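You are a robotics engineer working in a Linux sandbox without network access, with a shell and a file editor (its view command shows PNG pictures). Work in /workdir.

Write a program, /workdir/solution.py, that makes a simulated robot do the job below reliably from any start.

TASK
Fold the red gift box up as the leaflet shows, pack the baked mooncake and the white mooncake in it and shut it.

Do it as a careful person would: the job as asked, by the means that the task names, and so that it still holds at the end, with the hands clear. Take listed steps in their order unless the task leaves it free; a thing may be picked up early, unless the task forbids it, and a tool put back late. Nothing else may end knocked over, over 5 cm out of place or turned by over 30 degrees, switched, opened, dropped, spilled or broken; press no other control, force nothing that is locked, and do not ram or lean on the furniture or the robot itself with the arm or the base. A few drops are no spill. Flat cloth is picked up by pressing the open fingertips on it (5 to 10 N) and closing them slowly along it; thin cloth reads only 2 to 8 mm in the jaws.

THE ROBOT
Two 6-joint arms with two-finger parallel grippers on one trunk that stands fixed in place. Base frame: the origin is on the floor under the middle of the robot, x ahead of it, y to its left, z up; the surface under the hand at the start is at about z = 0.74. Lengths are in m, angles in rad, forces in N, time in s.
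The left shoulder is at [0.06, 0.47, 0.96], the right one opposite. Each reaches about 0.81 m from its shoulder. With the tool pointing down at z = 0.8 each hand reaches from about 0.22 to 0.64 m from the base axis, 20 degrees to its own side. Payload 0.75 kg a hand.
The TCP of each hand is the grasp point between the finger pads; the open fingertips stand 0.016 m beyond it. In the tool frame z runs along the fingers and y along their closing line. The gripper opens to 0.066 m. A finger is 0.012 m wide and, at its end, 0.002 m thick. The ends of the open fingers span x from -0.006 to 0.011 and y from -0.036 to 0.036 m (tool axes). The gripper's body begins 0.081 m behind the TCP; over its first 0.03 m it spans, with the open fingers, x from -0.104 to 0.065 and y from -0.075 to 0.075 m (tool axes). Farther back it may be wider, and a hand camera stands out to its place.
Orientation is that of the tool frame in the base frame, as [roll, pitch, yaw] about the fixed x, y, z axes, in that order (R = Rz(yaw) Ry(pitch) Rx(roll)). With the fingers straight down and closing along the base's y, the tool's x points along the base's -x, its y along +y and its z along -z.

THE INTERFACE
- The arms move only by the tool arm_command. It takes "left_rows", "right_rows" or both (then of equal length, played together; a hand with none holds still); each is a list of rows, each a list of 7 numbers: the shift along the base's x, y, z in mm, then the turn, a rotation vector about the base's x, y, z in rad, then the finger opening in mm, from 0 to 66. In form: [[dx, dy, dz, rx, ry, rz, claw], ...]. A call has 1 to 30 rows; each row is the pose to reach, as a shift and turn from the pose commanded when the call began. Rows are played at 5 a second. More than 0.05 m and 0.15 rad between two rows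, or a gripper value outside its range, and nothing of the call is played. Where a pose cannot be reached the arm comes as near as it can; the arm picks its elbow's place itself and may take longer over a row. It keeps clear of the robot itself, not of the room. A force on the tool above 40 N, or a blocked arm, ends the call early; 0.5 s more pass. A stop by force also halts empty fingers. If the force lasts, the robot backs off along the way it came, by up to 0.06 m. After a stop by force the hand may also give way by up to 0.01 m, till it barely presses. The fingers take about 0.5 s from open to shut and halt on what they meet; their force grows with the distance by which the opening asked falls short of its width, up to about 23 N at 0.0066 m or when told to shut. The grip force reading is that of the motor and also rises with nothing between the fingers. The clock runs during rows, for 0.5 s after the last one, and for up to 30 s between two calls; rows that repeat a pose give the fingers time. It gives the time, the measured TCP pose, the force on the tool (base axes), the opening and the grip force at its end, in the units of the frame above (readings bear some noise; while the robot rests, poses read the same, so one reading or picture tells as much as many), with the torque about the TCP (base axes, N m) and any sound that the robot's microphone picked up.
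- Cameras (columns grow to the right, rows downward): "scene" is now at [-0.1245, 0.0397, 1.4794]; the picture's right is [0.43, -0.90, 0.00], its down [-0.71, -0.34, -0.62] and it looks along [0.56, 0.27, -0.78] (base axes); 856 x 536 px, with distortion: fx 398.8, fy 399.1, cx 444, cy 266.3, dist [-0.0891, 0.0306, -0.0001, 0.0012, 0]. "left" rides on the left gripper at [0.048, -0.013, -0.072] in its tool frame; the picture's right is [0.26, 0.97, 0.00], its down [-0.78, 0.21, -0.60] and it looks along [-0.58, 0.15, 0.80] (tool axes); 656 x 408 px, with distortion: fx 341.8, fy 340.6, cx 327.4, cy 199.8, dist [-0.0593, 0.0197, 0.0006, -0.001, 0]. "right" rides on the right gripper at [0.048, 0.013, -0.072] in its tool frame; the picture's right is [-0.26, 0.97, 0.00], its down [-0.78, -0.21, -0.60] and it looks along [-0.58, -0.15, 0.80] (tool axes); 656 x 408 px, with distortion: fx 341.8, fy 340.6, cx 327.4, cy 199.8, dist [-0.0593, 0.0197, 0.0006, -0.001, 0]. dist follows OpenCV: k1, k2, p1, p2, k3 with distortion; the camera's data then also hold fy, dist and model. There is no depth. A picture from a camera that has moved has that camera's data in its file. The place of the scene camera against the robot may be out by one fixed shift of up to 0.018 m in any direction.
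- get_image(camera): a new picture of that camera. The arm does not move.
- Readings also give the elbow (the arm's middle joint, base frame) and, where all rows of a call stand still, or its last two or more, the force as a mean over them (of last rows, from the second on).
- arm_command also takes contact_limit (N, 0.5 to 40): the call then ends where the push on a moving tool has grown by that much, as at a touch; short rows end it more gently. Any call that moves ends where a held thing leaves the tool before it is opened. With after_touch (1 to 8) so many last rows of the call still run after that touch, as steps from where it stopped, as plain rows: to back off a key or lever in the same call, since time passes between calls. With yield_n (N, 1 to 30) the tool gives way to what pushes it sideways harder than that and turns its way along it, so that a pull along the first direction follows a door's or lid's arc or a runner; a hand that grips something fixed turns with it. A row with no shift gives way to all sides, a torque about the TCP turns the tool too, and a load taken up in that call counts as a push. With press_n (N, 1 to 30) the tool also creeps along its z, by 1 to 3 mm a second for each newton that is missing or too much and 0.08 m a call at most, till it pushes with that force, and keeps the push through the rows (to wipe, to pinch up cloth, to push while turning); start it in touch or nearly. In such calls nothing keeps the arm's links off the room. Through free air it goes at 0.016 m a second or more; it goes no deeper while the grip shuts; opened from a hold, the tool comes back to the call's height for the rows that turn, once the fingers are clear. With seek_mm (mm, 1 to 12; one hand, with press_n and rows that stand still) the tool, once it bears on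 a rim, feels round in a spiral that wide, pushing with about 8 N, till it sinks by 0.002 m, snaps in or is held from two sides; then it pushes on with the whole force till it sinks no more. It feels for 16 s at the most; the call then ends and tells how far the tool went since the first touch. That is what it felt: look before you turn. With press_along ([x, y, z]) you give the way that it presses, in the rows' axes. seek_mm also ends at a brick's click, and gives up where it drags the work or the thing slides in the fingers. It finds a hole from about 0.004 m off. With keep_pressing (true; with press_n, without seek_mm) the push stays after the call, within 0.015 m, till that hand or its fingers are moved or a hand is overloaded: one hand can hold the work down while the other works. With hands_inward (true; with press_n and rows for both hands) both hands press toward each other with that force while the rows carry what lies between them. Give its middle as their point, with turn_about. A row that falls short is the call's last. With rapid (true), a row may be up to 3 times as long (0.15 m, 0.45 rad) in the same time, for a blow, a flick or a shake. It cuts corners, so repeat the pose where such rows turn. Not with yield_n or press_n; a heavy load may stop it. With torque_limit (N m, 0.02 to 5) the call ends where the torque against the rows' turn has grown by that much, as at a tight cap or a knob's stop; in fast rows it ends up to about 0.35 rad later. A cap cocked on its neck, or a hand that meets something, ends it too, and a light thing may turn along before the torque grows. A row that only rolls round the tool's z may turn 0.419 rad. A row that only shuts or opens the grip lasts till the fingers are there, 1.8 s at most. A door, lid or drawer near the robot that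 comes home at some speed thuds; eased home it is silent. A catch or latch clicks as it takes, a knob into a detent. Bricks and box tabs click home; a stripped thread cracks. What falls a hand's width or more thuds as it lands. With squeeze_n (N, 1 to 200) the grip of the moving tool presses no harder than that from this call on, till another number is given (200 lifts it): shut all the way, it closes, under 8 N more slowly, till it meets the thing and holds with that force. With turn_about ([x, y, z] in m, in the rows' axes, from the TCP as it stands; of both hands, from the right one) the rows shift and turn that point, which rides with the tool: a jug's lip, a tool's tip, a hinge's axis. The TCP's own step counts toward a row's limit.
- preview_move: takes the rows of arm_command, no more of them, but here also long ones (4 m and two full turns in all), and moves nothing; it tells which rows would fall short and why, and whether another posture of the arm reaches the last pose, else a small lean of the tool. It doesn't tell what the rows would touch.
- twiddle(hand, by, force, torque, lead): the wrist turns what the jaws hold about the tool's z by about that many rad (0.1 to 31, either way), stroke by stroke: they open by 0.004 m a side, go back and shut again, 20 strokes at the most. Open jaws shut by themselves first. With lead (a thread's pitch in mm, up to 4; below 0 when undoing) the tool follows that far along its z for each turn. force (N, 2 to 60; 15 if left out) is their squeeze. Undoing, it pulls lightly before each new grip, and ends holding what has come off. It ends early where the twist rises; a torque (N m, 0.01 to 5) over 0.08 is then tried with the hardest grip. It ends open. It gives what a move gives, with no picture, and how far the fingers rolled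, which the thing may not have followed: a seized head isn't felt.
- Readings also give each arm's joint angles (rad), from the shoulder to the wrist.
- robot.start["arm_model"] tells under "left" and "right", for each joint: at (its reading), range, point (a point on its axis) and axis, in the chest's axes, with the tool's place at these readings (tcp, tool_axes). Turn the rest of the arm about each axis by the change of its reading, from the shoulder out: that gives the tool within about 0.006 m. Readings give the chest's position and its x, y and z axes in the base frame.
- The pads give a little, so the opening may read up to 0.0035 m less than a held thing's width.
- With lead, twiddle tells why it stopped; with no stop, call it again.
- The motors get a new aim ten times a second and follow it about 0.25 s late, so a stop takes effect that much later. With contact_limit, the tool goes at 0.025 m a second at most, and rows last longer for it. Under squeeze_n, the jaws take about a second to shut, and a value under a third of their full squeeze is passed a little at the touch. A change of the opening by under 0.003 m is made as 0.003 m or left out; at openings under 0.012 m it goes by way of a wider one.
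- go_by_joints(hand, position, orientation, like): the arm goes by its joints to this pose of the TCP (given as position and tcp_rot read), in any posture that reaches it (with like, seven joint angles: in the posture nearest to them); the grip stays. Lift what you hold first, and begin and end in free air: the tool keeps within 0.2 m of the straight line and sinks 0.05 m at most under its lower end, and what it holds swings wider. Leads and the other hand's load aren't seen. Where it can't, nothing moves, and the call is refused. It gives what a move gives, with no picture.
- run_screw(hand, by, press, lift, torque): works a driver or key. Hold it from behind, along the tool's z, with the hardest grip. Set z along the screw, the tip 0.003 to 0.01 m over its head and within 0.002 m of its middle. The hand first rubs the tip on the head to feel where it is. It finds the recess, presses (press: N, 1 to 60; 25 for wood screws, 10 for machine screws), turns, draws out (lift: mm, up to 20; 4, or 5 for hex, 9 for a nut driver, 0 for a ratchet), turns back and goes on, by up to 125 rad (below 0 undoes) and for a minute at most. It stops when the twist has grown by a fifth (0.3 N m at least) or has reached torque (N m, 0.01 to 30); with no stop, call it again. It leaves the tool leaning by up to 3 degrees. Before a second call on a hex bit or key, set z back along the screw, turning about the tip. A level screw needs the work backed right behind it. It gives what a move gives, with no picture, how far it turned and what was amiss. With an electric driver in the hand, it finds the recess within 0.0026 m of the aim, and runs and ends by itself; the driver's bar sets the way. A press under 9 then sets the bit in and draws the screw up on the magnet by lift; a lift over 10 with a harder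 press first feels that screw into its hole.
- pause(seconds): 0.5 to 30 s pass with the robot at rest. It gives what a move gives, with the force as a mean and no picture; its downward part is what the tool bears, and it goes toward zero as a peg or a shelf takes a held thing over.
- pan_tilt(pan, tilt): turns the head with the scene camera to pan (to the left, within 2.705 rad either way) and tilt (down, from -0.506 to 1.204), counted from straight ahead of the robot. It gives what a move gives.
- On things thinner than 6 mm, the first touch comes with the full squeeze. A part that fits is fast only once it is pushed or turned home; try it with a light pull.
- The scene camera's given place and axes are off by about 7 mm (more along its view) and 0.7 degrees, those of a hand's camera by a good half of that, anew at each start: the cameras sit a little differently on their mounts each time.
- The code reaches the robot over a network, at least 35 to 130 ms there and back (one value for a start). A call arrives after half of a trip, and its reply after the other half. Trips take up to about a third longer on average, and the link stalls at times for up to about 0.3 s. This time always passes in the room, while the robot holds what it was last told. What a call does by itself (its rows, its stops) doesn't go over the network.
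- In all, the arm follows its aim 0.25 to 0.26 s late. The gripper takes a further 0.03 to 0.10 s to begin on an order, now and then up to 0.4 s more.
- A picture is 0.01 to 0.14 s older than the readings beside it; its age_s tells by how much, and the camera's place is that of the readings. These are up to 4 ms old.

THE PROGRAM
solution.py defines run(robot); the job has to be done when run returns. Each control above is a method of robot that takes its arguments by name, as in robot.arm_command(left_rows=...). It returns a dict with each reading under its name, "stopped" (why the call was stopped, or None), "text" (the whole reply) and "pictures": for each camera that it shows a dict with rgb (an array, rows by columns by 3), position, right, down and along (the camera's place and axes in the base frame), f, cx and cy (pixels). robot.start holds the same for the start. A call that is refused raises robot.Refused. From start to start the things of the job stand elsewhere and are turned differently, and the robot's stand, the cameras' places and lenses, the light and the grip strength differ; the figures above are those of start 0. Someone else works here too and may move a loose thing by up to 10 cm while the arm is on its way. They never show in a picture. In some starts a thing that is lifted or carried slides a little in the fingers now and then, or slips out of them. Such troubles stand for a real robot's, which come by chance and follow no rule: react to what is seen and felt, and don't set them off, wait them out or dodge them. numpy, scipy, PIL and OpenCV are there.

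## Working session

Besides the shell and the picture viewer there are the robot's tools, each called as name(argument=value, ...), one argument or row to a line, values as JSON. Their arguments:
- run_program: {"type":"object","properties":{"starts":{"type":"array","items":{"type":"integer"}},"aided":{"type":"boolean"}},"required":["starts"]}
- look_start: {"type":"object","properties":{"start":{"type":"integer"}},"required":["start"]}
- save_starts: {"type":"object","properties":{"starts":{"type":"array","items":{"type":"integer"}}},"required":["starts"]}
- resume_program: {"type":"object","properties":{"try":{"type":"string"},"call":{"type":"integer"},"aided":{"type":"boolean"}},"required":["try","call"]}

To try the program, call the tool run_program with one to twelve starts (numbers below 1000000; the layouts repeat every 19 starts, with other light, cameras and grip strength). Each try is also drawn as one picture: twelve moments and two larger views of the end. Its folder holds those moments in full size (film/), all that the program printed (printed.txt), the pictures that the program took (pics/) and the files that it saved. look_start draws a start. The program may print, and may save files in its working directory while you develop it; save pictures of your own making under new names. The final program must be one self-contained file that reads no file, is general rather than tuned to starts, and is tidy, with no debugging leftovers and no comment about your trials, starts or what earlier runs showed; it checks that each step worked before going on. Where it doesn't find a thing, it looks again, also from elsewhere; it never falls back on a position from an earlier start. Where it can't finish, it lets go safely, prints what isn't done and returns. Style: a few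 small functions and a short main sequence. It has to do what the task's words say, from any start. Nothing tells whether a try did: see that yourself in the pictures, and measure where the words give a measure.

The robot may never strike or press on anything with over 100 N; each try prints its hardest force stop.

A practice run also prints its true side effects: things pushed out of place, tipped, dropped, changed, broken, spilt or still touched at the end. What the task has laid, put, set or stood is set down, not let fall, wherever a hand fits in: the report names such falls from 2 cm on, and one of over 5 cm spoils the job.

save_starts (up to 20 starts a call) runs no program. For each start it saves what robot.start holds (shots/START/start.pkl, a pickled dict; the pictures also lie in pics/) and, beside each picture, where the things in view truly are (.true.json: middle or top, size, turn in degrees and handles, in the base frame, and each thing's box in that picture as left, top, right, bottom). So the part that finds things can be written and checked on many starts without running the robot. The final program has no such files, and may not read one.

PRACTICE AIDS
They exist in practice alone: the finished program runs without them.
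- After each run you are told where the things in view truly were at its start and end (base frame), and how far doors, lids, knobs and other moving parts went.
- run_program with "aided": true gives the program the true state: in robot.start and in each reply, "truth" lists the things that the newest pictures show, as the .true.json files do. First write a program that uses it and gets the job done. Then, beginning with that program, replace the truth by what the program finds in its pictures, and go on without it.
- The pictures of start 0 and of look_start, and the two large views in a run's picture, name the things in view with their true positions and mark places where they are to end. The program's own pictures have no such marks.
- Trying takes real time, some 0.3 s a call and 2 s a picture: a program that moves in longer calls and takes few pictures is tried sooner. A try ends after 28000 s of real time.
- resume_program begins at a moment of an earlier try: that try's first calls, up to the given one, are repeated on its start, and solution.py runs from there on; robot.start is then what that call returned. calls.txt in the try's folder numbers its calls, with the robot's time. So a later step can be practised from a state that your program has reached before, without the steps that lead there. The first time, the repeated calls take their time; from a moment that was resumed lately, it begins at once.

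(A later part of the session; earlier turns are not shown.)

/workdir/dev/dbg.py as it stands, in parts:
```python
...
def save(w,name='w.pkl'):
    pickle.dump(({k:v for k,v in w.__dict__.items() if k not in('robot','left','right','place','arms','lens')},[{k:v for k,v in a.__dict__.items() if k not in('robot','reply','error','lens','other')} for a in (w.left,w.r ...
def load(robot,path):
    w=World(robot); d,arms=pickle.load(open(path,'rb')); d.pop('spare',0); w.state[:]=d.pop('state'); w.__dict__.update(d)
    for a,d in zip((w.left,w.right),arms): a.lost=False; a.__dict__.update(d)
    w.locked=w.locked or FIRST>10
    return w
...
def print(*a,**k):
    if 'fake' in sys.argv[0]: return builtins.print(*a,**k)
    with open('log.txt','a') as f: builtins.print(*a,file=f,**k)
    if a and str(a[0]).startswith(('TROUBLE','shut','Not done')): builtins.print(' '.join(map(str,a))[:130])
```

```bash
cd /workdir; cat dev/world.py
```

```text
# ---------------------------------------------------------------- what is known
CAKES, CAKE_RADIUS, CAKE_HEIGHT = ('baked', 'white'), 27.5, 31.0
PLATFORM = (182, 872)                      # the robot's own platform lies nearer and lower than this


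class World:
    """The arms and the box, with one joint estimate of the arms' errors and the box's place."""
    ARM_SPREAD = np.r_[np.radians([0.8, 0.8, 0.8, 2.5, 3, 4]), 7, 7, 7, np.radians([0.4, 0.4, 0.4])]
    JITTER = np.r_[[0.45] * 3, [0.002] * 3]

    def __init__(self, robot):
        self.robot = robot
        self.arms = self.left, self.right = Arm(robot, 'left'), Arm(robot, 'right')
        self.left.other, self.right.other = self.right, self.left
        self.state = np.zeros(27)
        self.left.error, self.right.error, self.place = self.state[:12], self.state[12:24], self.state[24:]
        self.forget()
        self.angles = {name: 0.0 for name in PANELS}
        self.doubt = {}                    # of the hinges that have been bent, in degrees
        self.locked = False                # whether the front wall is
        self.handled = []                  # the hinges that a hand has been at since they were last measured
        self.cakes, self.packed = {}, {}   # the cakes on the table; those in the box, in its frame
        self.edge = 250.0                  # how far ahead the table begins
        self.astray = False                # whether the last picture showed the box out of its place
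        self.mishaps = 0                   # in the step at hand; after them, other ways are tried
        self.dice = np.random.default_rng(0)

    def forget(self):
        """Begin the estimate afresh."""
        self.state[:] = 0
        self.spread = np.diag(np.r_[self.ARM_SPREAD, self.ARM_SPREAD, 0, 0, 0] ** 2)
        self.scene_shift = np.zeros(3)     # the error of the scene camera's place

    def clicks(self):
        return self.left.clicks + self.right.clicks

    def box(self, place=None):
        x, y, yaw = self.place if place is None else place
        return frame(spin(Z, yaw), (x, y, TABLE))

    @contextmanager
    def supposing(self, place):
        here, self.place[:] = self.place.copy(), place
        try:
            yield
        finally:
            self.place[:] = here

    def panel(self, name, changed=()):
        return self.box() @ fold({**self.angles, **dict(changed)})[name]

    def hinge(self, name, changed=()):
        """A frame on this hinge: x leads away from it in the parent's plane, z is the parent's inward normal."""
        parent, point, away, _ = PANELS[name]
        return self.panel(parent, changed) @ frame(np.array([(*away, 0), np.cross(Z, (*away, 0)), Z]).T, (*point, CARD / 2))

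    def loosen(self, shift, turn):
        """The box may have moved by about so many mm and degrees."""
        self.spread[24:, 24:] += np.diag([shift, shift, np.radians(turn)]) ** 2

    def expect(self, name, angle, doubt):
        self.angles[name] = angle
        self.doubt = {n: d for n, d in {**self.doubt, name: doubt}.items() if d}

    def look(self, arm, *unsure):
        """Update the estimate from this hand's picture, seeking the unsure hinges anew; the first one must show."""
        view, part = arm.view(), slice(0, 12) if arm is self.left else slice(12, 24)
        for cake in self.packed.values() if self.angles['lid'] < 70 else ():
            view.mask(apply(self.box(), cake + CAKE * (1.15, 1.15, 1)))

        def seen(state):
            return arm.mount @ inv(arm.pose(state[part])) @ self.box(state[24:])

        box, G = seen(self.state), np.zeros((6, 27))
        for i in range(27):
            change = seen(self.state + 1e-4 * np.eye(27)[i]) @ inv(box)
            G[:, i] = np.r_[apply(change, PIVOT) - PIVOT, rotvec(change[:3, :3])] / 1e-4
        spread = G @ self.spread @ G.T + np.diag(self.JITTER ** 2)
        fit = find_edges(view, box, spread, self.angles, self.doubt, unsure)
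        self.misfit = misfit(view, *((fit.box, fit.angles) if fit else (box, self.angles)))  #D
        self.astray = misfit(view, box, self.angles) > 0.04
        DEBUG(self, arm, view, box, fit, spread, unsure)  #D
        if not (fit and fit.count > 40 and fit.share - 4 * misfit(view, fit.box, fit.angles) > 0.5 and arm.mount_seen):
            return False
        vague = [n for n in unsure if sum(fit.support[m] for m in family([n])) < 12 or fit.doubt[n] > 2.5]
        if unsure and unsure[0] in vague:
            return False
        if np.linalg.norm(fit.step[:3]) > 10 and fit.step @ inv(spread) @ fit.step > 40:
            print('   surprise',fit.step[:3])  #D
            self.loosen(25, 5)
            spread = G @ self.spread @ G.T + np.diag(self.JITTER ** 2)
        gain = self.spread @ G.T @ inv(spread)
        self.state += gain @ fit.step
        self.spread -= gain @ (spread - fit.spread) @ gain.T
        self.angles.update({name: angle for name, angle in fit.angles.items() if name not in vague})
        self.doubt.update({name: max(doubt, 1.5) for name, doubt in fit.doubt.items() if name not in vague})
        self.handled = self.handled * (not unsure)
        return True

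    def check(self, arm):
        """A last look before a hand comes down on the box."""
        if not self.look(arm) and self.astray:
            raise Trouble('the box is not where it was')

    def viewpoints(self, arm, names):
        """Poses of this hand from which these panels show their angles well, the best first."""
        target = np.mean([apply(self.panel(n), (*np.mean(PANELS[n][3], 0), 0)) for n in names], 0)
        other, near = hull(arm.other.aim, arm.other.gap, 10), 160 + min(6 * np.sqrt(self.spread[24, 24]), 130)
        obstacles, views = np.vstack([self.obstacles(), other]), []
        for distance in near + np.array([0, 50, 120, 200, 290]):
            turns = [lean(bearing(SHOULDER[arm.side] - target), tilt, heading) for tilt in (5, 30) for heading in range(0, 360, 30)]
            aside = apply(inv(arm.mount), np.array([0, -0.15, 1]) * distance)
            if len(views) < 14:
                views += self.rank([Move(arm, [(frame(R, target - R @ aside), 66)], distance / 500) for R in turns], obstacles)
        for view in views:
            T = view.path[0][0]
            box = arm.mount @ inv(T) @ self.box()
            hands = apply(arm.mount @ inv(T), np.vstack([hull(T, 66), other]))
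            panels, points, pixels, normals = box_edges(arm.lens, box, self.angles, masked=False)
            clear = cKDTree(arm.lens.pixels(hands[hands[:, 2] > 15])).query(pixels)[0] > 20
            worth = [min(clear[~np.isin(panels, family(set(names) - {'bottom'}))].sum(), 150) / 3]
            for name in set(names) - {'bottom'}:
                turned = apply(box, carry(fold({**self.angles, name: self.angles[name] + 1}), panels, points))
                worth.append(np.minimum(abs(((arm.lens.pixels(turned) - pixels) * normals).sum(1)), 1.5)[clear].sum())
            view.penalty += view.cost / 2 + sum(apart(arm.aim, T)) / 600 + sum(20 / (value + 1) for value in worth)
        return [view.path[0][0] for view in sorted(views, key=lambda view: view.penalty)]

    def tour(self, arm, names, count, step=35):
        """Take the hand to so many viewpoints, one after the other, that differ by this many degrees."""
        visited = []
        for T in self.viewpoints(arm, names or ['bottom']):
            if len(visited) < count and all(apart(T, A)[1] > step for A in visited):
                visited.append(T)
                self.travel(arm, T, 66)
                yield T

    def inspect(self, arm, *names):
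        """Find the box's place and measure these hinges, from several places if need be."""
        if not names and self.look(arm):
            return
        for _ in self.tour(arm, names, 4):
            if self.look(arm, *[name for name in names if name != 'bottom']):
                return
            self.loosen(6, 3)
        raise Trouble(f"cannot make out the box's {' and '.join(names) or 'place'}")

    def calibrate(self, arm):
        """Look at the box from many sides, which shows the errors of this arm."""
        self.park(arm.other)
        self.inspect(arm, 'bottom')
        seen = [self.look(arm) for _ in self.tour(arm, (), 5, 45)]
        print('calib',arm.side,seen,np.degrees(arm.error[:6]),arm.error[6:9],self.place[:2],'%.1f'%np.degrees(self.place[2]),tstr(arm.reply))  #D
        if not all(seen[-1:]) or sum(seen) < len(seen) / 2:
            raise Trouble(f'the {arm.side} hand does not see the box')

    def scenes(self):
        """Pictures of the scene camera with both hands out of the way; the head turns for each further one."""
        for arm in self.arms:
            self.park(arm)
        for pan in (None, -0.1, 0.8, 0.4):
            if pan is not None:
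                self.robot.pan_tilt(pan=pan, tilt=0.9)
            view = View(self.robot.get_image(camera='scene')['pictures']['scene'])
            view.pose[:3, 3] += self.scene_shift
            yield view

    def survey(self, measure):
        """Find the box and the loose cakes anew with the scene camera; then measure the box with the nearer hand."""
        found, cakes = (0,), {name: None for name in CAKES if name not in self.packed}
        flat = max(self.angles.values()) < 25
        turns = np.arange(-180, 180, 4) if flat else np.arange(-60, 61, 4)
        for view in self.scenes():
            found = max(found, search_box(view, self.angles, wrapped(self.place[2] + np.radians(turns))))
            cakes = {name: search_cake(view, name == 'baked', Arm.MIDDLE * (1, 0, 1), 450) if cake is None else cake
                     for name, cake in cakes.items()}
            if found[0] > 0.7 and all(cake is not None for cake in cakes.values()):
                break
        self.cakes = {name: cake for name, cake in cakes.items() if cake is not None}
        print('survey',np.array(found),cakes)  #D
        if found[0] < 0.35:
            raise Trouble('cannot find the box')
        self.place[:] = found[1:]
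        self.loosen(18, 4)
        rough = self.box()[:3, 3]
        measure(self.left if self.place[1] > 0 else self.right)
        shift = self.box()[:3, 3] - rough
        if np.linalg.norm(shift) < 70 and flat:
            self.scene_shift += shift
            self.cakes = {name: cake + shift for name, cake in self.cakes.items()}

    def card(self, changed=()):
        """Points all over the card, in the box's frame, and the panel of each."""
        names = np.array(list(PANELS))[CHART[SURFACE[:, 1] + 250, SURFACE[:, 0] + 250]]
        return names, carry(fold({**self.angles, **dict(changed)}), names, SURFACE + Z * CARD / 2)

    def obstacles(self, spare=(), changed=()):
        """Points on the cakes and on the raised panels, except the spared ones."""
        names, card = self.card(changed)
        return np.vstack([apply(self.box(), card[(card[:, 2] > 8) & ~np.isin(names, spare)]), np.zeros((1, 3))]
                         + [cake + CAKE for cake in self.cakes.values()]
                         + [apply(self.box(), cake + CAKE) for cake in self.packed.values()])

    def cost(self, arm, poses, obstacles):
        """How awkward these (pose, opening) pairs are for the arm; from 1 on they cannot be used."""
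        costs = [strain(arm.side, pose[0]) for pose in poses]
        if max(costs) >= 1:
            return max(costs) + 10
        for T, gap, *_ in poses:
            x, y, z = (points := hull(T, gap)).T
            room = min(obstacles.query(points, distance_upper_bound=20)[0].min(), z[:len(BODY)].min() - TABLE,
                       np.maximum(x - PLATFORM[0], z - PLATFORM[1]).min() + 4, self.beyond(points).min())
            costs.append(max(16 - room, 0) / 12)
        return max(costs) + 0.1 * np.mean(costs) - 0.1

    def beyond(self, points):
        """How far these points keep from what stands around the free part of the table."""
        x, y, z = np.moveaxis(points, -1, 0)
        return np.minimum(np.max([self.edge + 310 + np.minimum(0.5 * (z - TABLE), 70) - x, y - 120, z - 1020], 0),
                          np.max([self.edge + 170 - x, 430 - y, z - 1020], 0))

    def rank(self, options, obstacles):
        """The usable ones of these moves, the least awkward first."""
        tree = cKDTree(obstacles)
        moves = [SimpleNamespace(**{**vars(move), 'cost': self.cost(move.arm, sample(move.path), tree)}) for move in options]
        for move in moves:
            move.penalty += 0.12 * max(self.mishaps - 1, 0) * self.dice.random()
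        return sorted((move for move in moves if move.cost < 1), key=lambda move: move.cost + move.penalty)

    def travel(self, arm, T, gap=None, spare=()):
        """Take the hand there by a way that keeps clear of everything."""
        gap, other = arm.gap if gap is None else gap, arm.other
        obstacles = cKDTree(np.vstack([self.obstacles(spare), hull(other.aim, other.gap, 6)]))

        def lifted(A, height):
            return frame(p=Z * max(TABLE + height - A[2, 3], 0)) @ A

        def awkward(way):
            poses = [(between(arm.side, A, B, share), max(gap, arm.gap)) for A, B in zip([arm.aim] + way, way)
                     for share in np.linspace(0, 1, 3 + int(apart(A, B)[0] / 20 + apart(A, B)[1] / 10))[1:-1]]
            return self.cost(arm, poses, obstacles)

        ways = [[T]] + [[lifted(arm.aim, height), *via, lifted(T, height), T]
                        for via in ([], [REST[arm.side]]) for height in (90, 130, 180, 250)]
        enough = max(0.6, self.cost(arm, [(arm.aim, arm.gap), (T, gap)], obstacles) + 0.05)
        way = next((way for way in ways if awkward(way) < enough), None) or min(ways, key=awkward)
        arm.follow([(A, gap) for A in way], 40)
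        arm.arrive()

    def park(self, arm):
        if apart(arm.aim, REST[arm.side])[0] > 20:
            self.travel(arm, REST[arm.side])


def sample(path):
    return path[::len(path) // 9 + 1] + path[-1:] * (len(path) > 8)


SURFACE = np.array([(x, y, 0) for x in range(-132, 133, 6) for y in range(-160, 240, 6) if CHART[y + 250, x + 250] >= 0])
CAKE = np.array([(r * np.cos(a), r * np.sin(a), z) for a in np.arange(0, 6.28, 0.3)
                 for r, z in ((CAKE_RADIUS, 8), (CAKE_RADIUS, 19), (CAKE_RADIUS, CAKE_HEIGHT), (13, CAKE_HEIGHT))])
REST = {'left': frame(lean(0, 0, 60), (290, 370, 930)), 'right': frame(lean(0, 0, 120), (290, -270, 930))}
```

```bash
cd /workdir; cat dev/main.py dev/find.py; cat dev/sum.sh; ls runs | tail -30; ls runs/101_start24 runs/101_start24/film
```

```text
# ---------------------------------------------------------------- the job
def get_bearings(world):
    """Find the box and the cakes, learn the arms' errors from the blank, and find the table's edge."""
    world.forget()
    for arm in world.arms:
        arm.bend_elbow()
        arm.anchor(REST[arm.side])
    world.survey(world.calibrate)
    world.calibrate(world.right)
    for x in (280, 320, 245):
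        world.travel(world.right, frame(lean(0, 0, 180), (x, -200, 940)), 66)
        view = world.right.view()
        DEBUGPIC(view)  #D
        if edge := table_front(view):
            world.edge = edge
            return
    raise Trouble("cannot make out the table's edge")


def lay_out(world):
    clear_table(world, 15)
    slide(world, TWO_HANDS_Y)
    for arm in world.arms[::-1]:
        world.calibrate(arm)


def let_go(world):
    """Take both hands off whatever they touch, and up."""
    for arm in world.arms:
        arm.halted()
        arm.laden, arm.gap = False, arm.opening
        with suppress(Trouble, world.robot.Refused):
            arm.go(gap=min(arm.opening + 8, 66) if arm.opening > 1.5 else 0, squeeze_n=200)
        with suppress(Trouble, world.robot.Refused):
            arm.go(raised(arm.aim, max(TABLE + 170 - arm.aim[2, 3], 0)), pace=12)


def recover(world):
    """After a mishap: find everything anew, and measure the hinges that may have moved."""
    for arm in world.arms:
        world.park(arm)
        arm.anchor(arm.aim)
    world.survey(lambda arm: world.inspect(arm, *world.handled or ['bottom']))
    if world.angles['back'] < 25:
        clear_table(world, 35)


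def attempt(world, step, *names):
    for world.mishaps in range(len(OTHER_PLACES)):
        try:
            if world.mishaps and step is not get_bearings:
                recover(world)
            return step(world, *names)
        except (Trouble, world.robot.Refused) as trouble:
            print('TROUBLE',step.__name__,names,trouble,'|',tstr(world.left.reply))  #D
            let_go(world)
            reason = str(trouble)
    raise Trouble(reason)


STEPS = [(get_bearings,), (lay_out,), (lift_edge, 'top'), (crease, 'side+'), (crease, 'side-'),
         (fold_ear, 'fear+'), (fold_ear, 'bear+'), (fold_ear, 'fear-'), (fold_ear, 'bear-'), (crease, 'front'), (lock_front,),
         (lift_edge, 'wing+'), (lift_edge, 'wing-'), (lift_edge, 'flap'), (crease, 'wing+'), (crease, 'wing-'), (crease, 'flap'),
         (raise_back,), (pack_cake, 'baked'), (pack_cake, 'white'), (shut_lid,)]


def run(robot):
    world = World(robot)
    world, first = BEGIN(world)  #D
    for i, (step, *names) in enumerate(STEPS):
        if i < first: continue  #D
        if not MARK(world, i): break  #D
        try:
            attempt(world, step, *names)
        except Trouble as trouble:
            print(f'Not done ({trouble}):', ', '.join(' '.join([step.__name__, *names]) for step, *names in STEPS[i:]))
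            return
    for arm in world.arms:
        world.park(arm)


def on_table(xs, ys):
    return np.stack(np.meshgrid(xs, ys, [TABLE], indexing='ij'), -1)[:, :, 0]


def redness(view, points):
    """For points in the base frame: 1 where red card shows, -1 where it does not, 0 where nothing can be told."""
    pixels = view.project(points)
    return (2 * view.sample(view.red, pixels) - 1) * (1 - view.sample(view.near_dark, pixels)) * view.holds(pixels)


def search_box(view, angles, yaws):
    """How well the box, folded like this, covers what is red where it does so best, and that place (x, y, yaw)."""
    ground, patch = on_table(np.arange(-100, 1000, 5), np.arange(-600, 850, 5)), on_table(*[np.arange(-280, 281, 5)] * 2)
    red, frames, found = np.float32(redness(view, ground)), fold(angles), []
    for yaw in yaws:
        box = frame(spin(Z, yaw), Z * TABLE)
        eye = view.pose[:3, 3] - (420, 150, 0)
        shape = np.float32(hidden(apply(inv(box), patch.reshape(-1, 3)), apply(inv(box), eye), frames).reshape(patch.shape[:2]))
        match = cv2.matchTemplate(red, 2 * shape - cv2.dilate(shape, np.ones((7, 7))), cv2.TM_CCORR) / shape.sum()
        _, score, _, (column, row) = cv2.minMaxLoc(match)
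        found.append((score, *ground[row + 56, column + 56, :2], yaw))
    print('search',['%.2f %d %d %.0f'%(a,b,c,np.degrees(d)) for a,b,c,d in (max(found),max(f for f in found if abs(wrapped(f[3]-max(found)[3]))>0.5))])  #D
    return max(found)


def misfit(view, box, angles):
    """The share of the picture that is red where this box (in the camera's frame) is not, or the other way round."""
    rows, columns = np.mgrid[6:view.red.shape[0]:8, 6:view.red.shape[1]:8].reshape(2, -1)
    rays, eye = view.rays(np.c_[columns, rows]) @ box[:3, :3], inv(box)[:3, 3]
    points = eye + rays * (eye[2] / np.maximum(-rays[:, 2:], 0.1))
    red, near = view.red[rows, columns], np.linalg.norm(points, axis=1) < 260
    return np.mean(np.where(hidden(points, eye, fold(angles)), red < 0.05, near & (red > 0.95)) & (view.near_dark[rows, columns] == 0))


def roundness(view, centres):
    """How well the picture shows the outline of a cake that stands at each of these places, from -1 to 1."""
    out = np.array([rot(Z, angle) @ X for angle in range(0, 360, 12)])
    eye = view.pose[:3, 3]
    foot, top = (eye + (centres[:, None] + radius * out + height * Z - eye)
                 * ((eye[2] - TABLE) / (eye[2] - centres[:, 2] - height))[:, None, None] for radius, height in ((27.5, 1.5), (25.5, 28)))
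    rim = np.where(((foot - top) * out).sum(2, keepdims=True) > 0, foot, top)
    across, along = (np.linalg.norm(view.sample(view.log, view.project(rim + step)) - view.sample(view.log, view.project(rim - step)), axis=2)
                     for step in (2 * out, 2 * np.cross(out, Z)))
    return ((across ** 2 - along ** 2) / (across ** 2 + along ** 2 + 0.04 ** 2) * view.holds(view.project(rim))).mean(1)


def search_cake(view, baked, around, reach, least=0.68):
    """Where the baked or the white cake stands, within this reach of a place; None if it does not show."""
    span = np.arange(-reach, reach + 1, 2.5)
    centres = around + on_table(span, span) - Z * TABLE
    likely = (centres[..., 0] > PLATFORM[0]) & (centres[..., 0] < 660)
    for spot in product((-11, 11), (-11, 11), (CAKE_HEIGHT,)):
        pixels = view.project(centres + spot)
        r, _, b = np.moveaxis(view.sample(view.log, pixels), 2, 0)
        likely &= (view.sample(view.red, pixels) < 0.5) & (r - b > 0.5 if baked else (r - b < 0.4) & (view.sample(view.dark, pixels) < 0.5))
    centres = centres[likely]
    if not len(centres):
        return None
    scores = np.concatenate([roundness(view, centres[i:i + 9000]) for i in range(0, len(centres), 9000)])
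    other=scores[np.linalg.norm(centres-centres[scores.argmax()],axis=1)>35]  #D
    span = np.arange(-4, 4.1, 0.5)
    centres = centres[scores.argmax()] + on_table(span, span).reshape(-1, 3) - Z * TABLE
    scores = roundness(view, centres)
    print('cake',baked,'%.2f %.2f'%(scores.max(),other.max(initial=0)))  #D
    return np.average(centres, 0, np.exp(scores * 15)) if scores.max() > least else None


def table_front(view):
    """How far ahead the table begins; None if its edge does not show."""
    ground = on_table(np.arange(140, 400, 2), np.arange(-200, 60, 4))
    pixels = view.project(ground)
    blue, seen = view.sample(view.log[..., 2], pixels), view.holds(pixels)
    rise = np.clip(blue[4:] - blue[:-4], -0.4, 0.4) * seen[4:] * seen[:-4]
    print('front',ground[rise.mean(1).argmax() + 2, 0, 0],'%.2f'%rise.mean(1).max(),'%.2f'%rise.mean(1)[abs(np.arange(len(rise))-rise.mean(1).argmax())>8].max())  #D
    return ground[rise.mean(1).argmax() + 2, 0, 0] if rise.mean(1).max() > 0.12 else None
#!/bin/bash
# sum.sh RUN : troubles and step times
for d in /workdir/runs/$1_start*; do echo "--- $(basename $d) $(grep -E '^==' $d/log.txt | awk '{for(i=1;i<=NF;i++) if($i ~ /^t=/) printf "%s ", substr($i,3)}')"; awk '/^==/{s=$2} /TROUBLE|Not done|^shut|Traceback|surprise|STOP|arrive/{print s": "substr($0,1,150)}' $d/log.txt | head -${2:-7}; done
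094_start4
095_start11
095_start13
095_start14
095_start15
095_start17
095_start18
095_start19
095_start2
095_start3
095_start35
095_start6
095_start7
096_start2
097_start2
098_start2
099_start2
100_start2
101_start20
101_start21
101_start23
101_start24
101_start27
101_start28
101_start29
101_start30
101_start31
101_start34
101_start36
101_start38
runs/101_start24:
calls.txt
film
film.png
log.txt
look001.jpg
look001.pkl
look002.jpg
look002.pkl
look003.jpg
look003.pkl
look004.jpg
look004.pkl
look005.jpg
look005.pkl
look006.jpg
look006.pkl
look007.jpg
look007.pkl
look008.jpg
look008.pkl
look009.jpg
look009.pkl
look010.jpg
look010.pkl
look021.jpg
look021.pkl
look022.jpg
look022.pkl
look023.jpg
look023.pkl
look024.jpg
look024.pkl
look025.jpg
look025.pkl
look026.jpg
look026.pkl
look027.jpg
look027.pkl
look028.jpg
look028.pkl
look029.jpg
look029.pkl
look030.jpg
look030.pkl
look031.jpg
look031.pkl
look032.jpg
look032.pkl
look033.jpg
look033.pkl
look034.jpg
look034.pkl
look035.jpg
look035.pkl
look036.jpg
look036.pkl
look037.jpg
look037.pkl
look038.jpg
look038.pkl
look039.jpg
look039.pkl
look040.jpg
look040.pkl
look041.jpg
look041.pkl
look042.jpg
look042.pkl
look043.jpg
look043.pkl
look044.jpg
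look044.pkl
look045.jpg
look045.pkl
look046.jpg
look046.pkl
look047.jpg
look047.pkl
look048.jpg
look048.pkl
look049.jpg
look049.pkl
look050.jpg
look050.pkl
look051.jpg
look051.pkl
look052.jpg
look052.pkl
look053.jpg
look053.pkl
look054.jpg
look054.pkl
look055.jpg
look055.pkl
look056.jpg
look056.pkl
look057.jpg
look057.pkl
look058.jpg
look058.pkl
look059.jpg
look059.pkl
look060.jpg
look060.pkl
look061.jpg
look061.pkl
look062.jpg
look062.pkl
look063.jpg
look063.pkl
look064.jpg
look064.pkl
look065.jpg
look065.pkl
look066.jpg
look066.pkl
look067.jpg
look067.pkl
look068.jpg
look068.pkl
look069.jpg
look069.pkl
look070.jpg
look070.pkl
look071.jpg
look071.pkl
look072.jpg
look072.pkl
look073.jpg
look073.pkl
look074.jpg
look074.pkl
look075.jpg
look075.pkl
look076.jpg
look076.pkl
look077.jpg
look077.pkl
look078.jpg
look078.pkl
look079.jpg
look079.pkl
look080.jpg
look080.pkl
look081.jpg
look081.pkl
look082.jpg
look082.pkl
look083.jpg
look083.pkl
look084.jpg
look084.pkl
look085.jpg
look085.pkl
look086.jpg
look086.pkl
look087.jpg
look087.pkl
look088.jpg
look088.pkl
look089.jpg
look089.pkl
look090.jpg
look090.pkl
look091.jpg
look091.pkl
look092.jpg
look092.pkl
look093.jpg
look093.pkl
look094.jpg
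look094.pkl
look095.jpg
look095.pkl
look096.jpg
look096.pkl
look097.jpg
look097.pkl
look098.jpg
look098.pkl
look099.jpg
look099.pkl
look100.jpg
look100.pkl
look101.jpg
look101.pkl
look102.jpg
look102.pkl
look103.jpg
look103.pkl
look104.jpg
look104.pkl
look105.jpg
look105.pkl
look106.jpg
look106.pkl
look107.jpg
look107.pkl
look108.jpg
look108.pkl
look109.jpg
look109.pkl
look110.jpg
look110.pkl
look111.jpg
look111.pkl
look112.jpg
look112.pkl
look113.jpg
look113.pkl
look114.jpg
look114.pkl
look115.jpg
look115.pkl
look116.jpg
look116.pkl
look117.jpg
look117.pkl
look118.jpg
look118.pkl
look119.jpg
look119.pkl
look120.jpg
look120.pkl
look121.jpg
look121.pkl
look122.jpg
look122.pkl
look123.jpg
look123.pkl
look124.jpg
look124.pkl
look125.jpg
look125.pkl
look126.jpg
look126.pkl
look127.jpg
look127.pkl
look128.jpg
look128.pkl
look129.jpg
look129.pkl
look130.jpg
look130.pkl
look131.jpg
look131.pkl
look132.jpg
look132.pkl
look133.jpg
look133.pkl
look134.jpg
look134.pkl
look135.jpg
look135.pkl
look136.jpg
look136.pkl
look137.jpg
look137.pkl
look138.jpg
look138.pkl
look139.jpg
look139.pkl
look140.jpg
look140.pkl
look141.jpg
look141.pkl
look142.jpg
look142.pkl
look143.jpg
look143.pkl
look144.jpg
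look144.pkl
look145.jpg
look145.pkl
look146.jpg
look146.pkl
look147.jpg
look147.pkl
look148.jpg
look148.pkl
look149.jpg
look149.pkl
look150.jpg
look150.pkl
look151.jpg
look151.pkl
look152.jpg
look152.pkl
look157.jpg
look157.pkl
look162.jpg
look162.pkl
look163.jpg
look163.pkl
pic011.pkl
pic012.pkl
pic013.pkl
pic014.pkl
pic015.pkl
pic016.pkl
pic017.pkl
pic018.pkl
pic019.pkl
pic020.pkl
pic153.pkl
pic154.pkl
pic155.pkl
pic156.pkl
pic158.pkl
pic159.pkl
pic160.pkl
pic161.pkl
pics
printed.txt
solution.py
w0.pkl
w1.pkl
w10.pkl
w11.pkl
w12.pkl
w13.pkl
w14.pkl
w15.pkl
w16.pkl
w17.pkl
w18.pkl
w19.pkl
w2.pkl
w20.pkl
w3.pkl
w4.pkl
w5.pkl
w6.pkl
w7.pkl
w8.pkl
w9.pkl

runs/101_start24/film:
00_0s.png
01_46s.png
02_96s.png
03_154s.png
04_287s.png
05_412s.png
06_641s.png
07_840s.png
08_1036s.png
09_1282s.png
10_1505s.png
11_1808s.png
```

```bash
cd /workdir; ls shots | head -30; python3 - <<'E'
import json,glob
for k in range(19):
    fs=sorted(glob.glob(f'shots/{k}/pics/*.true.json'))
    seen={}
    for f in fs:
        d=json.load(open(f))
        if k==0 and f==fs[0]: print(str(d)[:1500])
E
```

```text
0
1
10
11
12
13
14
15
16
17
18
2
3
4
5
6
7
8
9
{'time_s': 0.0, 'things': [{'name': 'red gift box', 'centre': [0.414, 0.255, 0.741], 'size': [0.163, 0.103, 0.003], 'yaw': 141.0, 'tilt': 0, 'foot_top_z': [0.74, 0.743], 'box': [50, -15, 229, 76]}, {'name': 'baked mooncake', 'centre': [0.396, -0.024, 0.755], 'size': [0.055, 0.055, 0.031], 'yaw': 17.0, 'tilt': 0, 'foot_top_z': [0.74, 0.771]}, {'name': 'red gift box inside', 'top': [0.413, 0.254, 0.743], 'size': [0.136, 0.066], 'yaw': 141.0}, {'name': 'white mooncake', 'centre': [0.411, -0.13, 0.755], 'size': [0.055, 0.055, 0.031], 'yaw': -55.0, 'tilt': 0, 'foot_top_z': [0.74, 0.771]}, {'name': 'red gift box right front ear', 'centre': [0.38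, 0.383, 0.741], 'handles': [[0.397, 0.398, 0.741]], 'moves': 'turns', 'axis': [0.78, -0.63, 0.0], 'pivot': [0.361, 0.36, 0.741], 'now': -0.0, 'shut_open': [90.0, 0.0], 'box': [270, -15, 324, 16]}, {'name': 'red gift box inner wall', 'centre': [0.499, 0.36, 0.741], 'handles': [[0.509, 0.374, 0.741]], 'moves': 'turns', 'axis': [0.78, -0.63, 0.0], 'pivot': [0.483, 0.341, 0.741], 'now': -0.0, 'shut_open': [90.0, 0.0], 'box': [194, 22, 318, 146]}, {'name': 'red gift box wall top', 'centre': [0.481, 0.338, 0.741], 'moves': 'turns', 'axis': [0.78, -0.63, 0.0], 'pivot': [0.479, 0.335, 0.741], 'now': -0.0, 'shut_open': [90.0, 0.0], 'box': [183, 16, 290, 105]}, {'name': 'red gift box front wall', 'centre': [0.463, 0.316, 0.741], 'moves': 'turns', 'axis': [0.78, -0.63, 0.0], 'pivot': [0.447, 0.296, 0.741], 'now': -0.0, 'shut_open': [90.0, 0.0], 'box':
```

```bash
cd /workdir; python3 - <<'E'
import json,glob
E=[230,320,185,250,305,185,250,300,290,250,265,245,285,300,270,300,305,255,295]
for k in range(19):
    fs=sorted(glob.glob(f'shots/{k}/pics/*.true.json'))
    seen={}
    for f in fs:
        for t in json.load(open(f))['things']:
            if 'centre' in t and ('gift box' not in t['name'] or t['name'] in('red gift box','gift box leaflet')): seen[t['name']]=t
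    print(k,E[k],'; '.join(f"{n[:14]} {round(t['centre'][0]*1000)},{round(t['centre'][1]*1000)},{t.get('yaw',0):.0f}" for n,t in sorted(seen.items())))
    if k in (0,5,15): print('     ',{n:t.get('size') for n,t in seen.items()})
E
```

```text
0 230 baked mooncake 396,-24,17; gift box leafl 592,630,-90; red gift box 414,255,141; white mooncake 411,-130,-55
      {'red gift box': [0.163, 0.103, 0.003], 'baked mooncake': [0.055, 0.055, 0.031], 'white mooncake': [0.055, 0.055, 0.031], 'gift box leaflet': [0.42, 0.193, 0.265]}
1 320 baked mooncake 492,55,72; red gift box 438,278,-101; white mooncake 375,58,-150
2 185 baked mooncake 439,-107,-16; red gift box 370,330,56; white mooncake 292,63,-56
3 250 baked mooncake 336,6,37; red gift box 429,227,-102; white mooncake 435,-60,73
4 305 altar set leaf 691,-30,90; baked mooncake 398,-89,-83; red gift box 488,297,-77; white mooncake 396,70,85
5 185 baked mooncake 350,93,-165; red gift box 353,338,-92; white mooncake 372,-36,-83
      {'red gift box': [0.163, 0.103, 0.003], 'baked mooncake': [0.055, 0.055, 0.031], 'white mooncake': [0.055, 0.055, 0.031]}
6 250 baked mooncake 351,107,-108; red gift box 396,261,78; white mooncake 430,-65,90
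7 300 baked mooncake 485,30,-172; red gift box 469,355,-105; white mooncake 378,-22,160
8 290 baked mooncake 453,65,-141; red gift box 427,290,-62; white mooncake 368,-44,-163
9 250 baked mooncake 407,-109,-19; red gift box 409,222,85; white mooncake 473,53,23
10 265 baked mooncake 429,13,80; red gift box 440,232,-90; white mooncake 443,-114,51
11 245 baked mooncake 442,-91,-170; red gift box 384,244,144; white mooncake 365,-66,91
12 285 baked mooncake 534,3,86; red gift box 429,289,-61; white mooncake 384,-65,-170
13 300 baked mooncake 463,74,-168; red gift box 569,347,71; white mooncake 389,-32,44
14 270 baked mooncake 474,43,11; red gift box 400,252,-85; white mooncake 444,-140,-34
15 300 baked mooncake 483,-116,177; red gift box 422,168,-74; white mooncake 385,-75,59
      {'red gift box': [0.163, 0.103, 0.003], 'baked mooncake': [0.055, 0.055, 0.031], 'white mooncake': [0.055, 0.055, 0.031]}
16 305 baked mooncake 414,-90,-27; red gift box 441,205,-12; white mooncake 461,-220,-89
17 255 altar set leaf 641,-180,90; baked mooncake 450,-65,-84; red gift box 415,246,156; white mooncake 450,-201,5
18 295 baked mooncake 466,67,-120; red gift box 500,284,-74; white mooncake 364,69,90
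```

View /workdir/runs/101_start24/film.png

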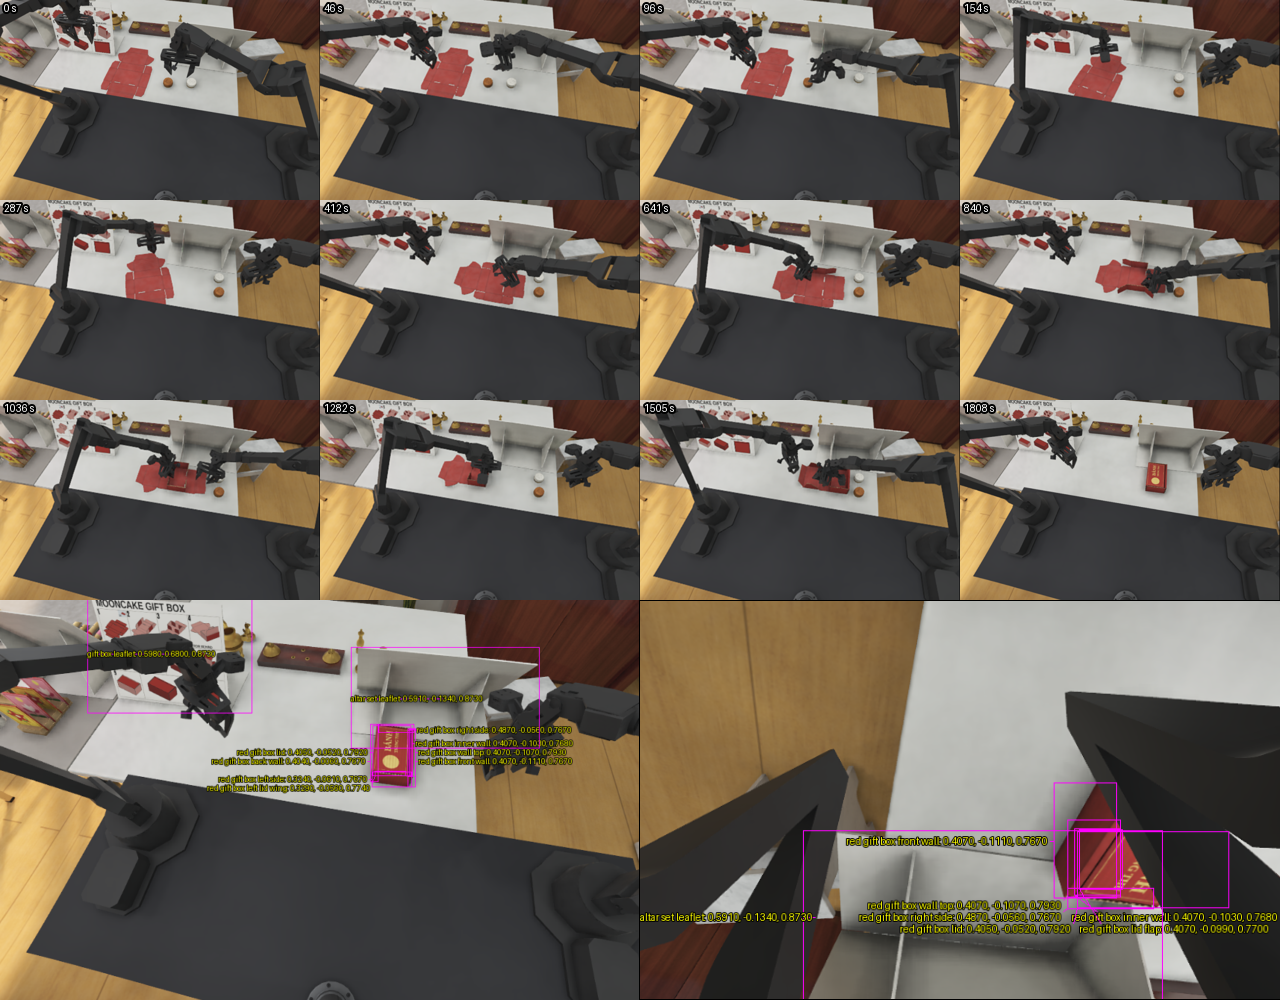

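```bash
cd /workdir; python3 - <<'E'
from PIL import Image
import glob
fs=sorted(glob.glob('runs/101_start24/film/*.png'))
ims=[Image.open(f) for f in fs]; print(ims[0].size)
W,H=ims[0].size
cr=[im.crop((int(W*.42),0,int(W*.86),int(H*.56))) for im in ims]
w,h=cr[0].size
M=Image.new('RGB',(w*4,h*3))
for i,c in enumerate(cr): M.paste(c,((i%4)*w,(i//4)*h))
M.save('/tmp/m.png'); print(M.size)
E
grep -E "^==|drag|shove|haul|turn plan|front " runs/101_start24/log.txt | cut -c1-170
```

```text
(640, 400)
(1128, 672)
== 0 get_bearings t=1 cpu 1 wall 1
front 196.0 0.32 0.07
== 1 lay_out t=50 cpu 8 wall 58
  turn plan 661 [-38.9 -91.8] [array([ 66., 215.,   0.]), -57, np.float64(20.0)]
   drag [-39. -92.] to [306. 246.] miss [10. 28.] yaw -92 -101 l touch -0.9 lag [ -7.2 -10.2] dz 0.4 F [-2.  7. 12.] reach 454
  turn plan 665 [-46.   -0.2] [array([ 66., 215.,   0.]), -57, np.float64(20.0)]
   drag [-46.  -0.] to [270. 274.] miss [10.  1.] yaw -101 -101 l touch -1.2 lag [-3.9 -3.1] dz 0.4 F [ 7. -2.  4.] reach 419
  turn plan 672 [-9.6 -0.7] [array([ 66., 215.,   0.]), -57, np.float64(20.0)]
   drag [-10.  -1.] to [270. 274.] miss [2. 0.] yaw -101 -101 l touch -0.8 lag [-2.4 -3. ] dz -0.2 F [ 8. -1.  3.] reach 419
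  turn plan 635 [0. 0.] [array([ 66., 215.,   0.]), -57, np.float64(20.0)]
  plan shove | l cost 0.29 tilt 8 az 142 cam -99
   shove [ 66. 215.] 20 to [272. 294.] miss [-13.   2.] yaw -81 -82 l touch -1.2 lag [2.7 7.3] dz 0.0 F [ 4. -5. -0.] reach 482
  turn plan 402 [ 28.3 -50. ] [array([ 66., 215.,   0.]), -57, np.float64(20.0)]
   drag [ 28. -50.] to [288. 246.] miss [2. 6.] yaw -82 -83 l touch -1.2 lag [ 0.3 -8.3] dz 0.0 F [-6.  7. 14.] reach 425
  turn plan 399 [-11.1  -6.1] [array([ 66., 215.,   0.]), -57, np.float64(20.0)]
   drag [-11.  -6.] to [279. 246.] miss [0. 1.] yaw -83 -84 l touch -1.4 lag [-3.5 -4.5] dz 0.3 F [ 7. -0.  3.] reach 419
  turn plan 367 [0. 0.] [array([ 66., 215.,   0.]), -57, np.float64(20.0)]
  plan shove | l cost 0.31 tilt 9 az 147 cam -93
   shove [ 66. 215.] 20 to [274. 266.] miss [-17.   0.] yaw -64 -66 l touch -1.2 lag [1.4 4.2] dz -0.2 F [ 6. -5. -2.] reach 468
  turn plan 95 [ 66.7 -75.8] [array([ 66., 215.,   0.]), -57, np.float64(20.0)]
   drag [ 67. -76.] to [324. 190.] miss [-0. 11.] yaw -66 -70 l touch -1.4 lag [ 1.4 -6.2] dz -0.1 F [-7.  7. 12.] reach 455
  turn plan 43 [0. 0.] [array([ 66., 215.,   0.]), -57, np.float64(20.0)]
  plan shove | l cost 0.45 tilt 14 az 151 cam -90
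   shove [ 66. 215.] 20 to [314. 218.] miss [-12.  -5.] yaw -50 -51 l touch -1.5 lag [0.5 2.8] dz 0.1 F [ 7. -3. -2.] reach 490
  turn plan -1 [  3.9 -79.3] [array([ 66., 215.,   0.]), -57, np.float64(35.0)]
   drag [  4. -79.] to [306. 134.] miss [-1.  7.] yaw -51 -54 l touch -1.7 lag [ -4.5 -10. ] dz 0.4 F [-4.  8. 13.] reach 435
  turn plan -39 [0. 0.] [array([ 66., 215.,   0.]), -57, np.float64(35.0)]
  plan shove | l cost 0.35 tilt 11 az 150 cam 30
   shove [ 66. 215.] 35 to [278. 161.] miss [-3. -4.] yaw -19 -19 l touch -0.9 lag [ 0.9 -0. ] dz -0.5 F [ 5. -2. -3.] reach 373
  turn plan 34 [ 67.6 -36.8] [array([ 66., 215.,   0.]), -57, np.float64(18.62624439751493)]
   drag [ 68. -37.] to [342. 120.] miss [-2. -6.] yaw -19 -17 l touch -1.2 lag [6.8 0.2] dz 0.1 F [-8.  7. 13.] reach 447
  turn plan -36 [0. 0.] [array([ 66., 215.,   0.]), -57, np.float64(17.42670702673357)]
  plan shove | l cost 0.31 tilt 9 az -22 cam 38
   shove [ 66. 215.] 17 to [323. 119.] miss [-4. -8.] yaw 0 -1 l touch -1.5 lag [-2.3 -0. ] dz -0.2 F [ 6. -3. -2.] reach 363
   drag [ 50. -62.] to [369.  50.] miss [ 4. -2.] yaw -1 -1 l touch -1.5 lag [ 2.5 -3.1] dz 0.1 F [-7.  9. 15.] reach 496
== 2 lift_edge top t=459 cpu 99 wall 696
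   drag [ -1. 124.] to [369. 174.] miss [ -1. -26.] yaw -1 1 l touch -0.6 lag [4.1 3.7] dz 0.3 F [ 4. -4.  4.] reach 403
== 3 crease side+ t=515 cpu 106 wall 763
   drag [   8. -120.] to [369.  50.] miss [9. 4.] yaw -1 -2 l touch -1.2 lag [-7.8 -9.4] dz -0.2 F [-3. 10. 15.] reach 496
   drag [-32.   0.] to [346.  54.] miss [8. 0.] yaw -2 0 l touch -1.4 lag [-4.2 -3.3] dz 0.3 F [ 7. -3.  5.] reach 393
== 4 crease side- t=624 cpu 127 wall 892
   drag [ 37. 106.] to [387. 160.] miss [ -3. -19.] yaw 2 4 l touch -1.1 lag [3.6 5.4] dz 0.4 F [ 3. -5.  4.] reach 426
   drag [  3. -91.] to [387.  50.] miss [3. 3.] yaw 4 3 l touch -1.0 lag [-7.8 -8.3] dz -0.1 F [-4.  9. 12.] reach 527
== 5 fold_ear fear+ t=734 cpu 142 wall 1017
   drag [-32.   0.] to [360.  52.] miss [ 8. -2.] yaw 2 4 l touch -1.1 lag [-3.6 -3.4] dz -0.0 F [ 6. -3.  3.] reach 396
== 6 fold_ear bear+ t=811 cpu 152 wall 1119
   drag [27. -1.] to [396.  50.] miss [-3. -4.] yaw 4 2 l touch -1.0 lag [6.6 3.3] dz -0.5 F [-9.  4. 15.] reach 421
== 7 fold_ear fear- t=887 cpu 161 wall 1210
== 8 fold_ear bear- t=950 cpu 168 wall 1293
== 9 crease front t=1013 cpu 175 wall 1402
front seen bear+=91 bear-=94 fear+=94 fear-=93 front=13 side+=86 side-=86 top=8 | bear+=92 bear-=95 fear+=92 fear-=92 front=14 side+=87 side-=86 top=8 box [392.  45. 741.
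front seen bear+=91 bear-=95 fear+=93 fear-=92 front=42 side+=87 side-=86 top=9 | bear+=92 bear-=95 fear+=92 fear-=92 front=42 side+=87 side-=86 top=9 box [390.  48. 742.
== 10 lock_front t=1093 cpu 187 wall 1496
   drag [19. -2.] to [405.  50.] miss [-2. -6.] yaw 1 -0 l touch -1.3 lag [6.  0.4] dz 0.1 F [-8.  5. 13.] reach 435
== 11 lift_edge wing+ t=1154 cpu 195 wall 1573
   haul l cost 0.44 grip 8.7 to [405. 160.] miss [ 1. -3.] yaw 0  box [410. 155. 742.] -1 t0
== 12 lift_edge wing- t=1242 cpu 202 wall 1650
== 13 lift_edge flap t=1267 cpu 205 wall 1673
   haul l cost 0.14 grip 8.7 to [400. 129.] miss [ 4. -3.] yaw 0 wing-=14 box [408. 125. 742.] -1 t0
== 14 crease wing+ t=1321 cpu 211 wall 1725
   haul l cost 0.77 grip 8.7 to [387. -14.] miss [ 3. -4.] yaw -1  box [391. -19. 742.] -1 t0
== 15 crease wing- t=1400 cpu 219 wall 1801
   haul r cost 0.06 grip 8.7 to [405. -70.] miss [-3. -0.] yaw 2  box [403. -74. 742.] 1 t0
== 16 crease flap t=1464 cpu 225 wall 1886
== 17 raise_back t=1505 cpu 230 wall 1931
== 18 pack_cake baked t=1669 cpu 252 wall 2130
== 19 pack_cake white t=1711 cpu 253 wall 2167
== 20 shut_lid t=1742 cpu 255 wall 2203
```

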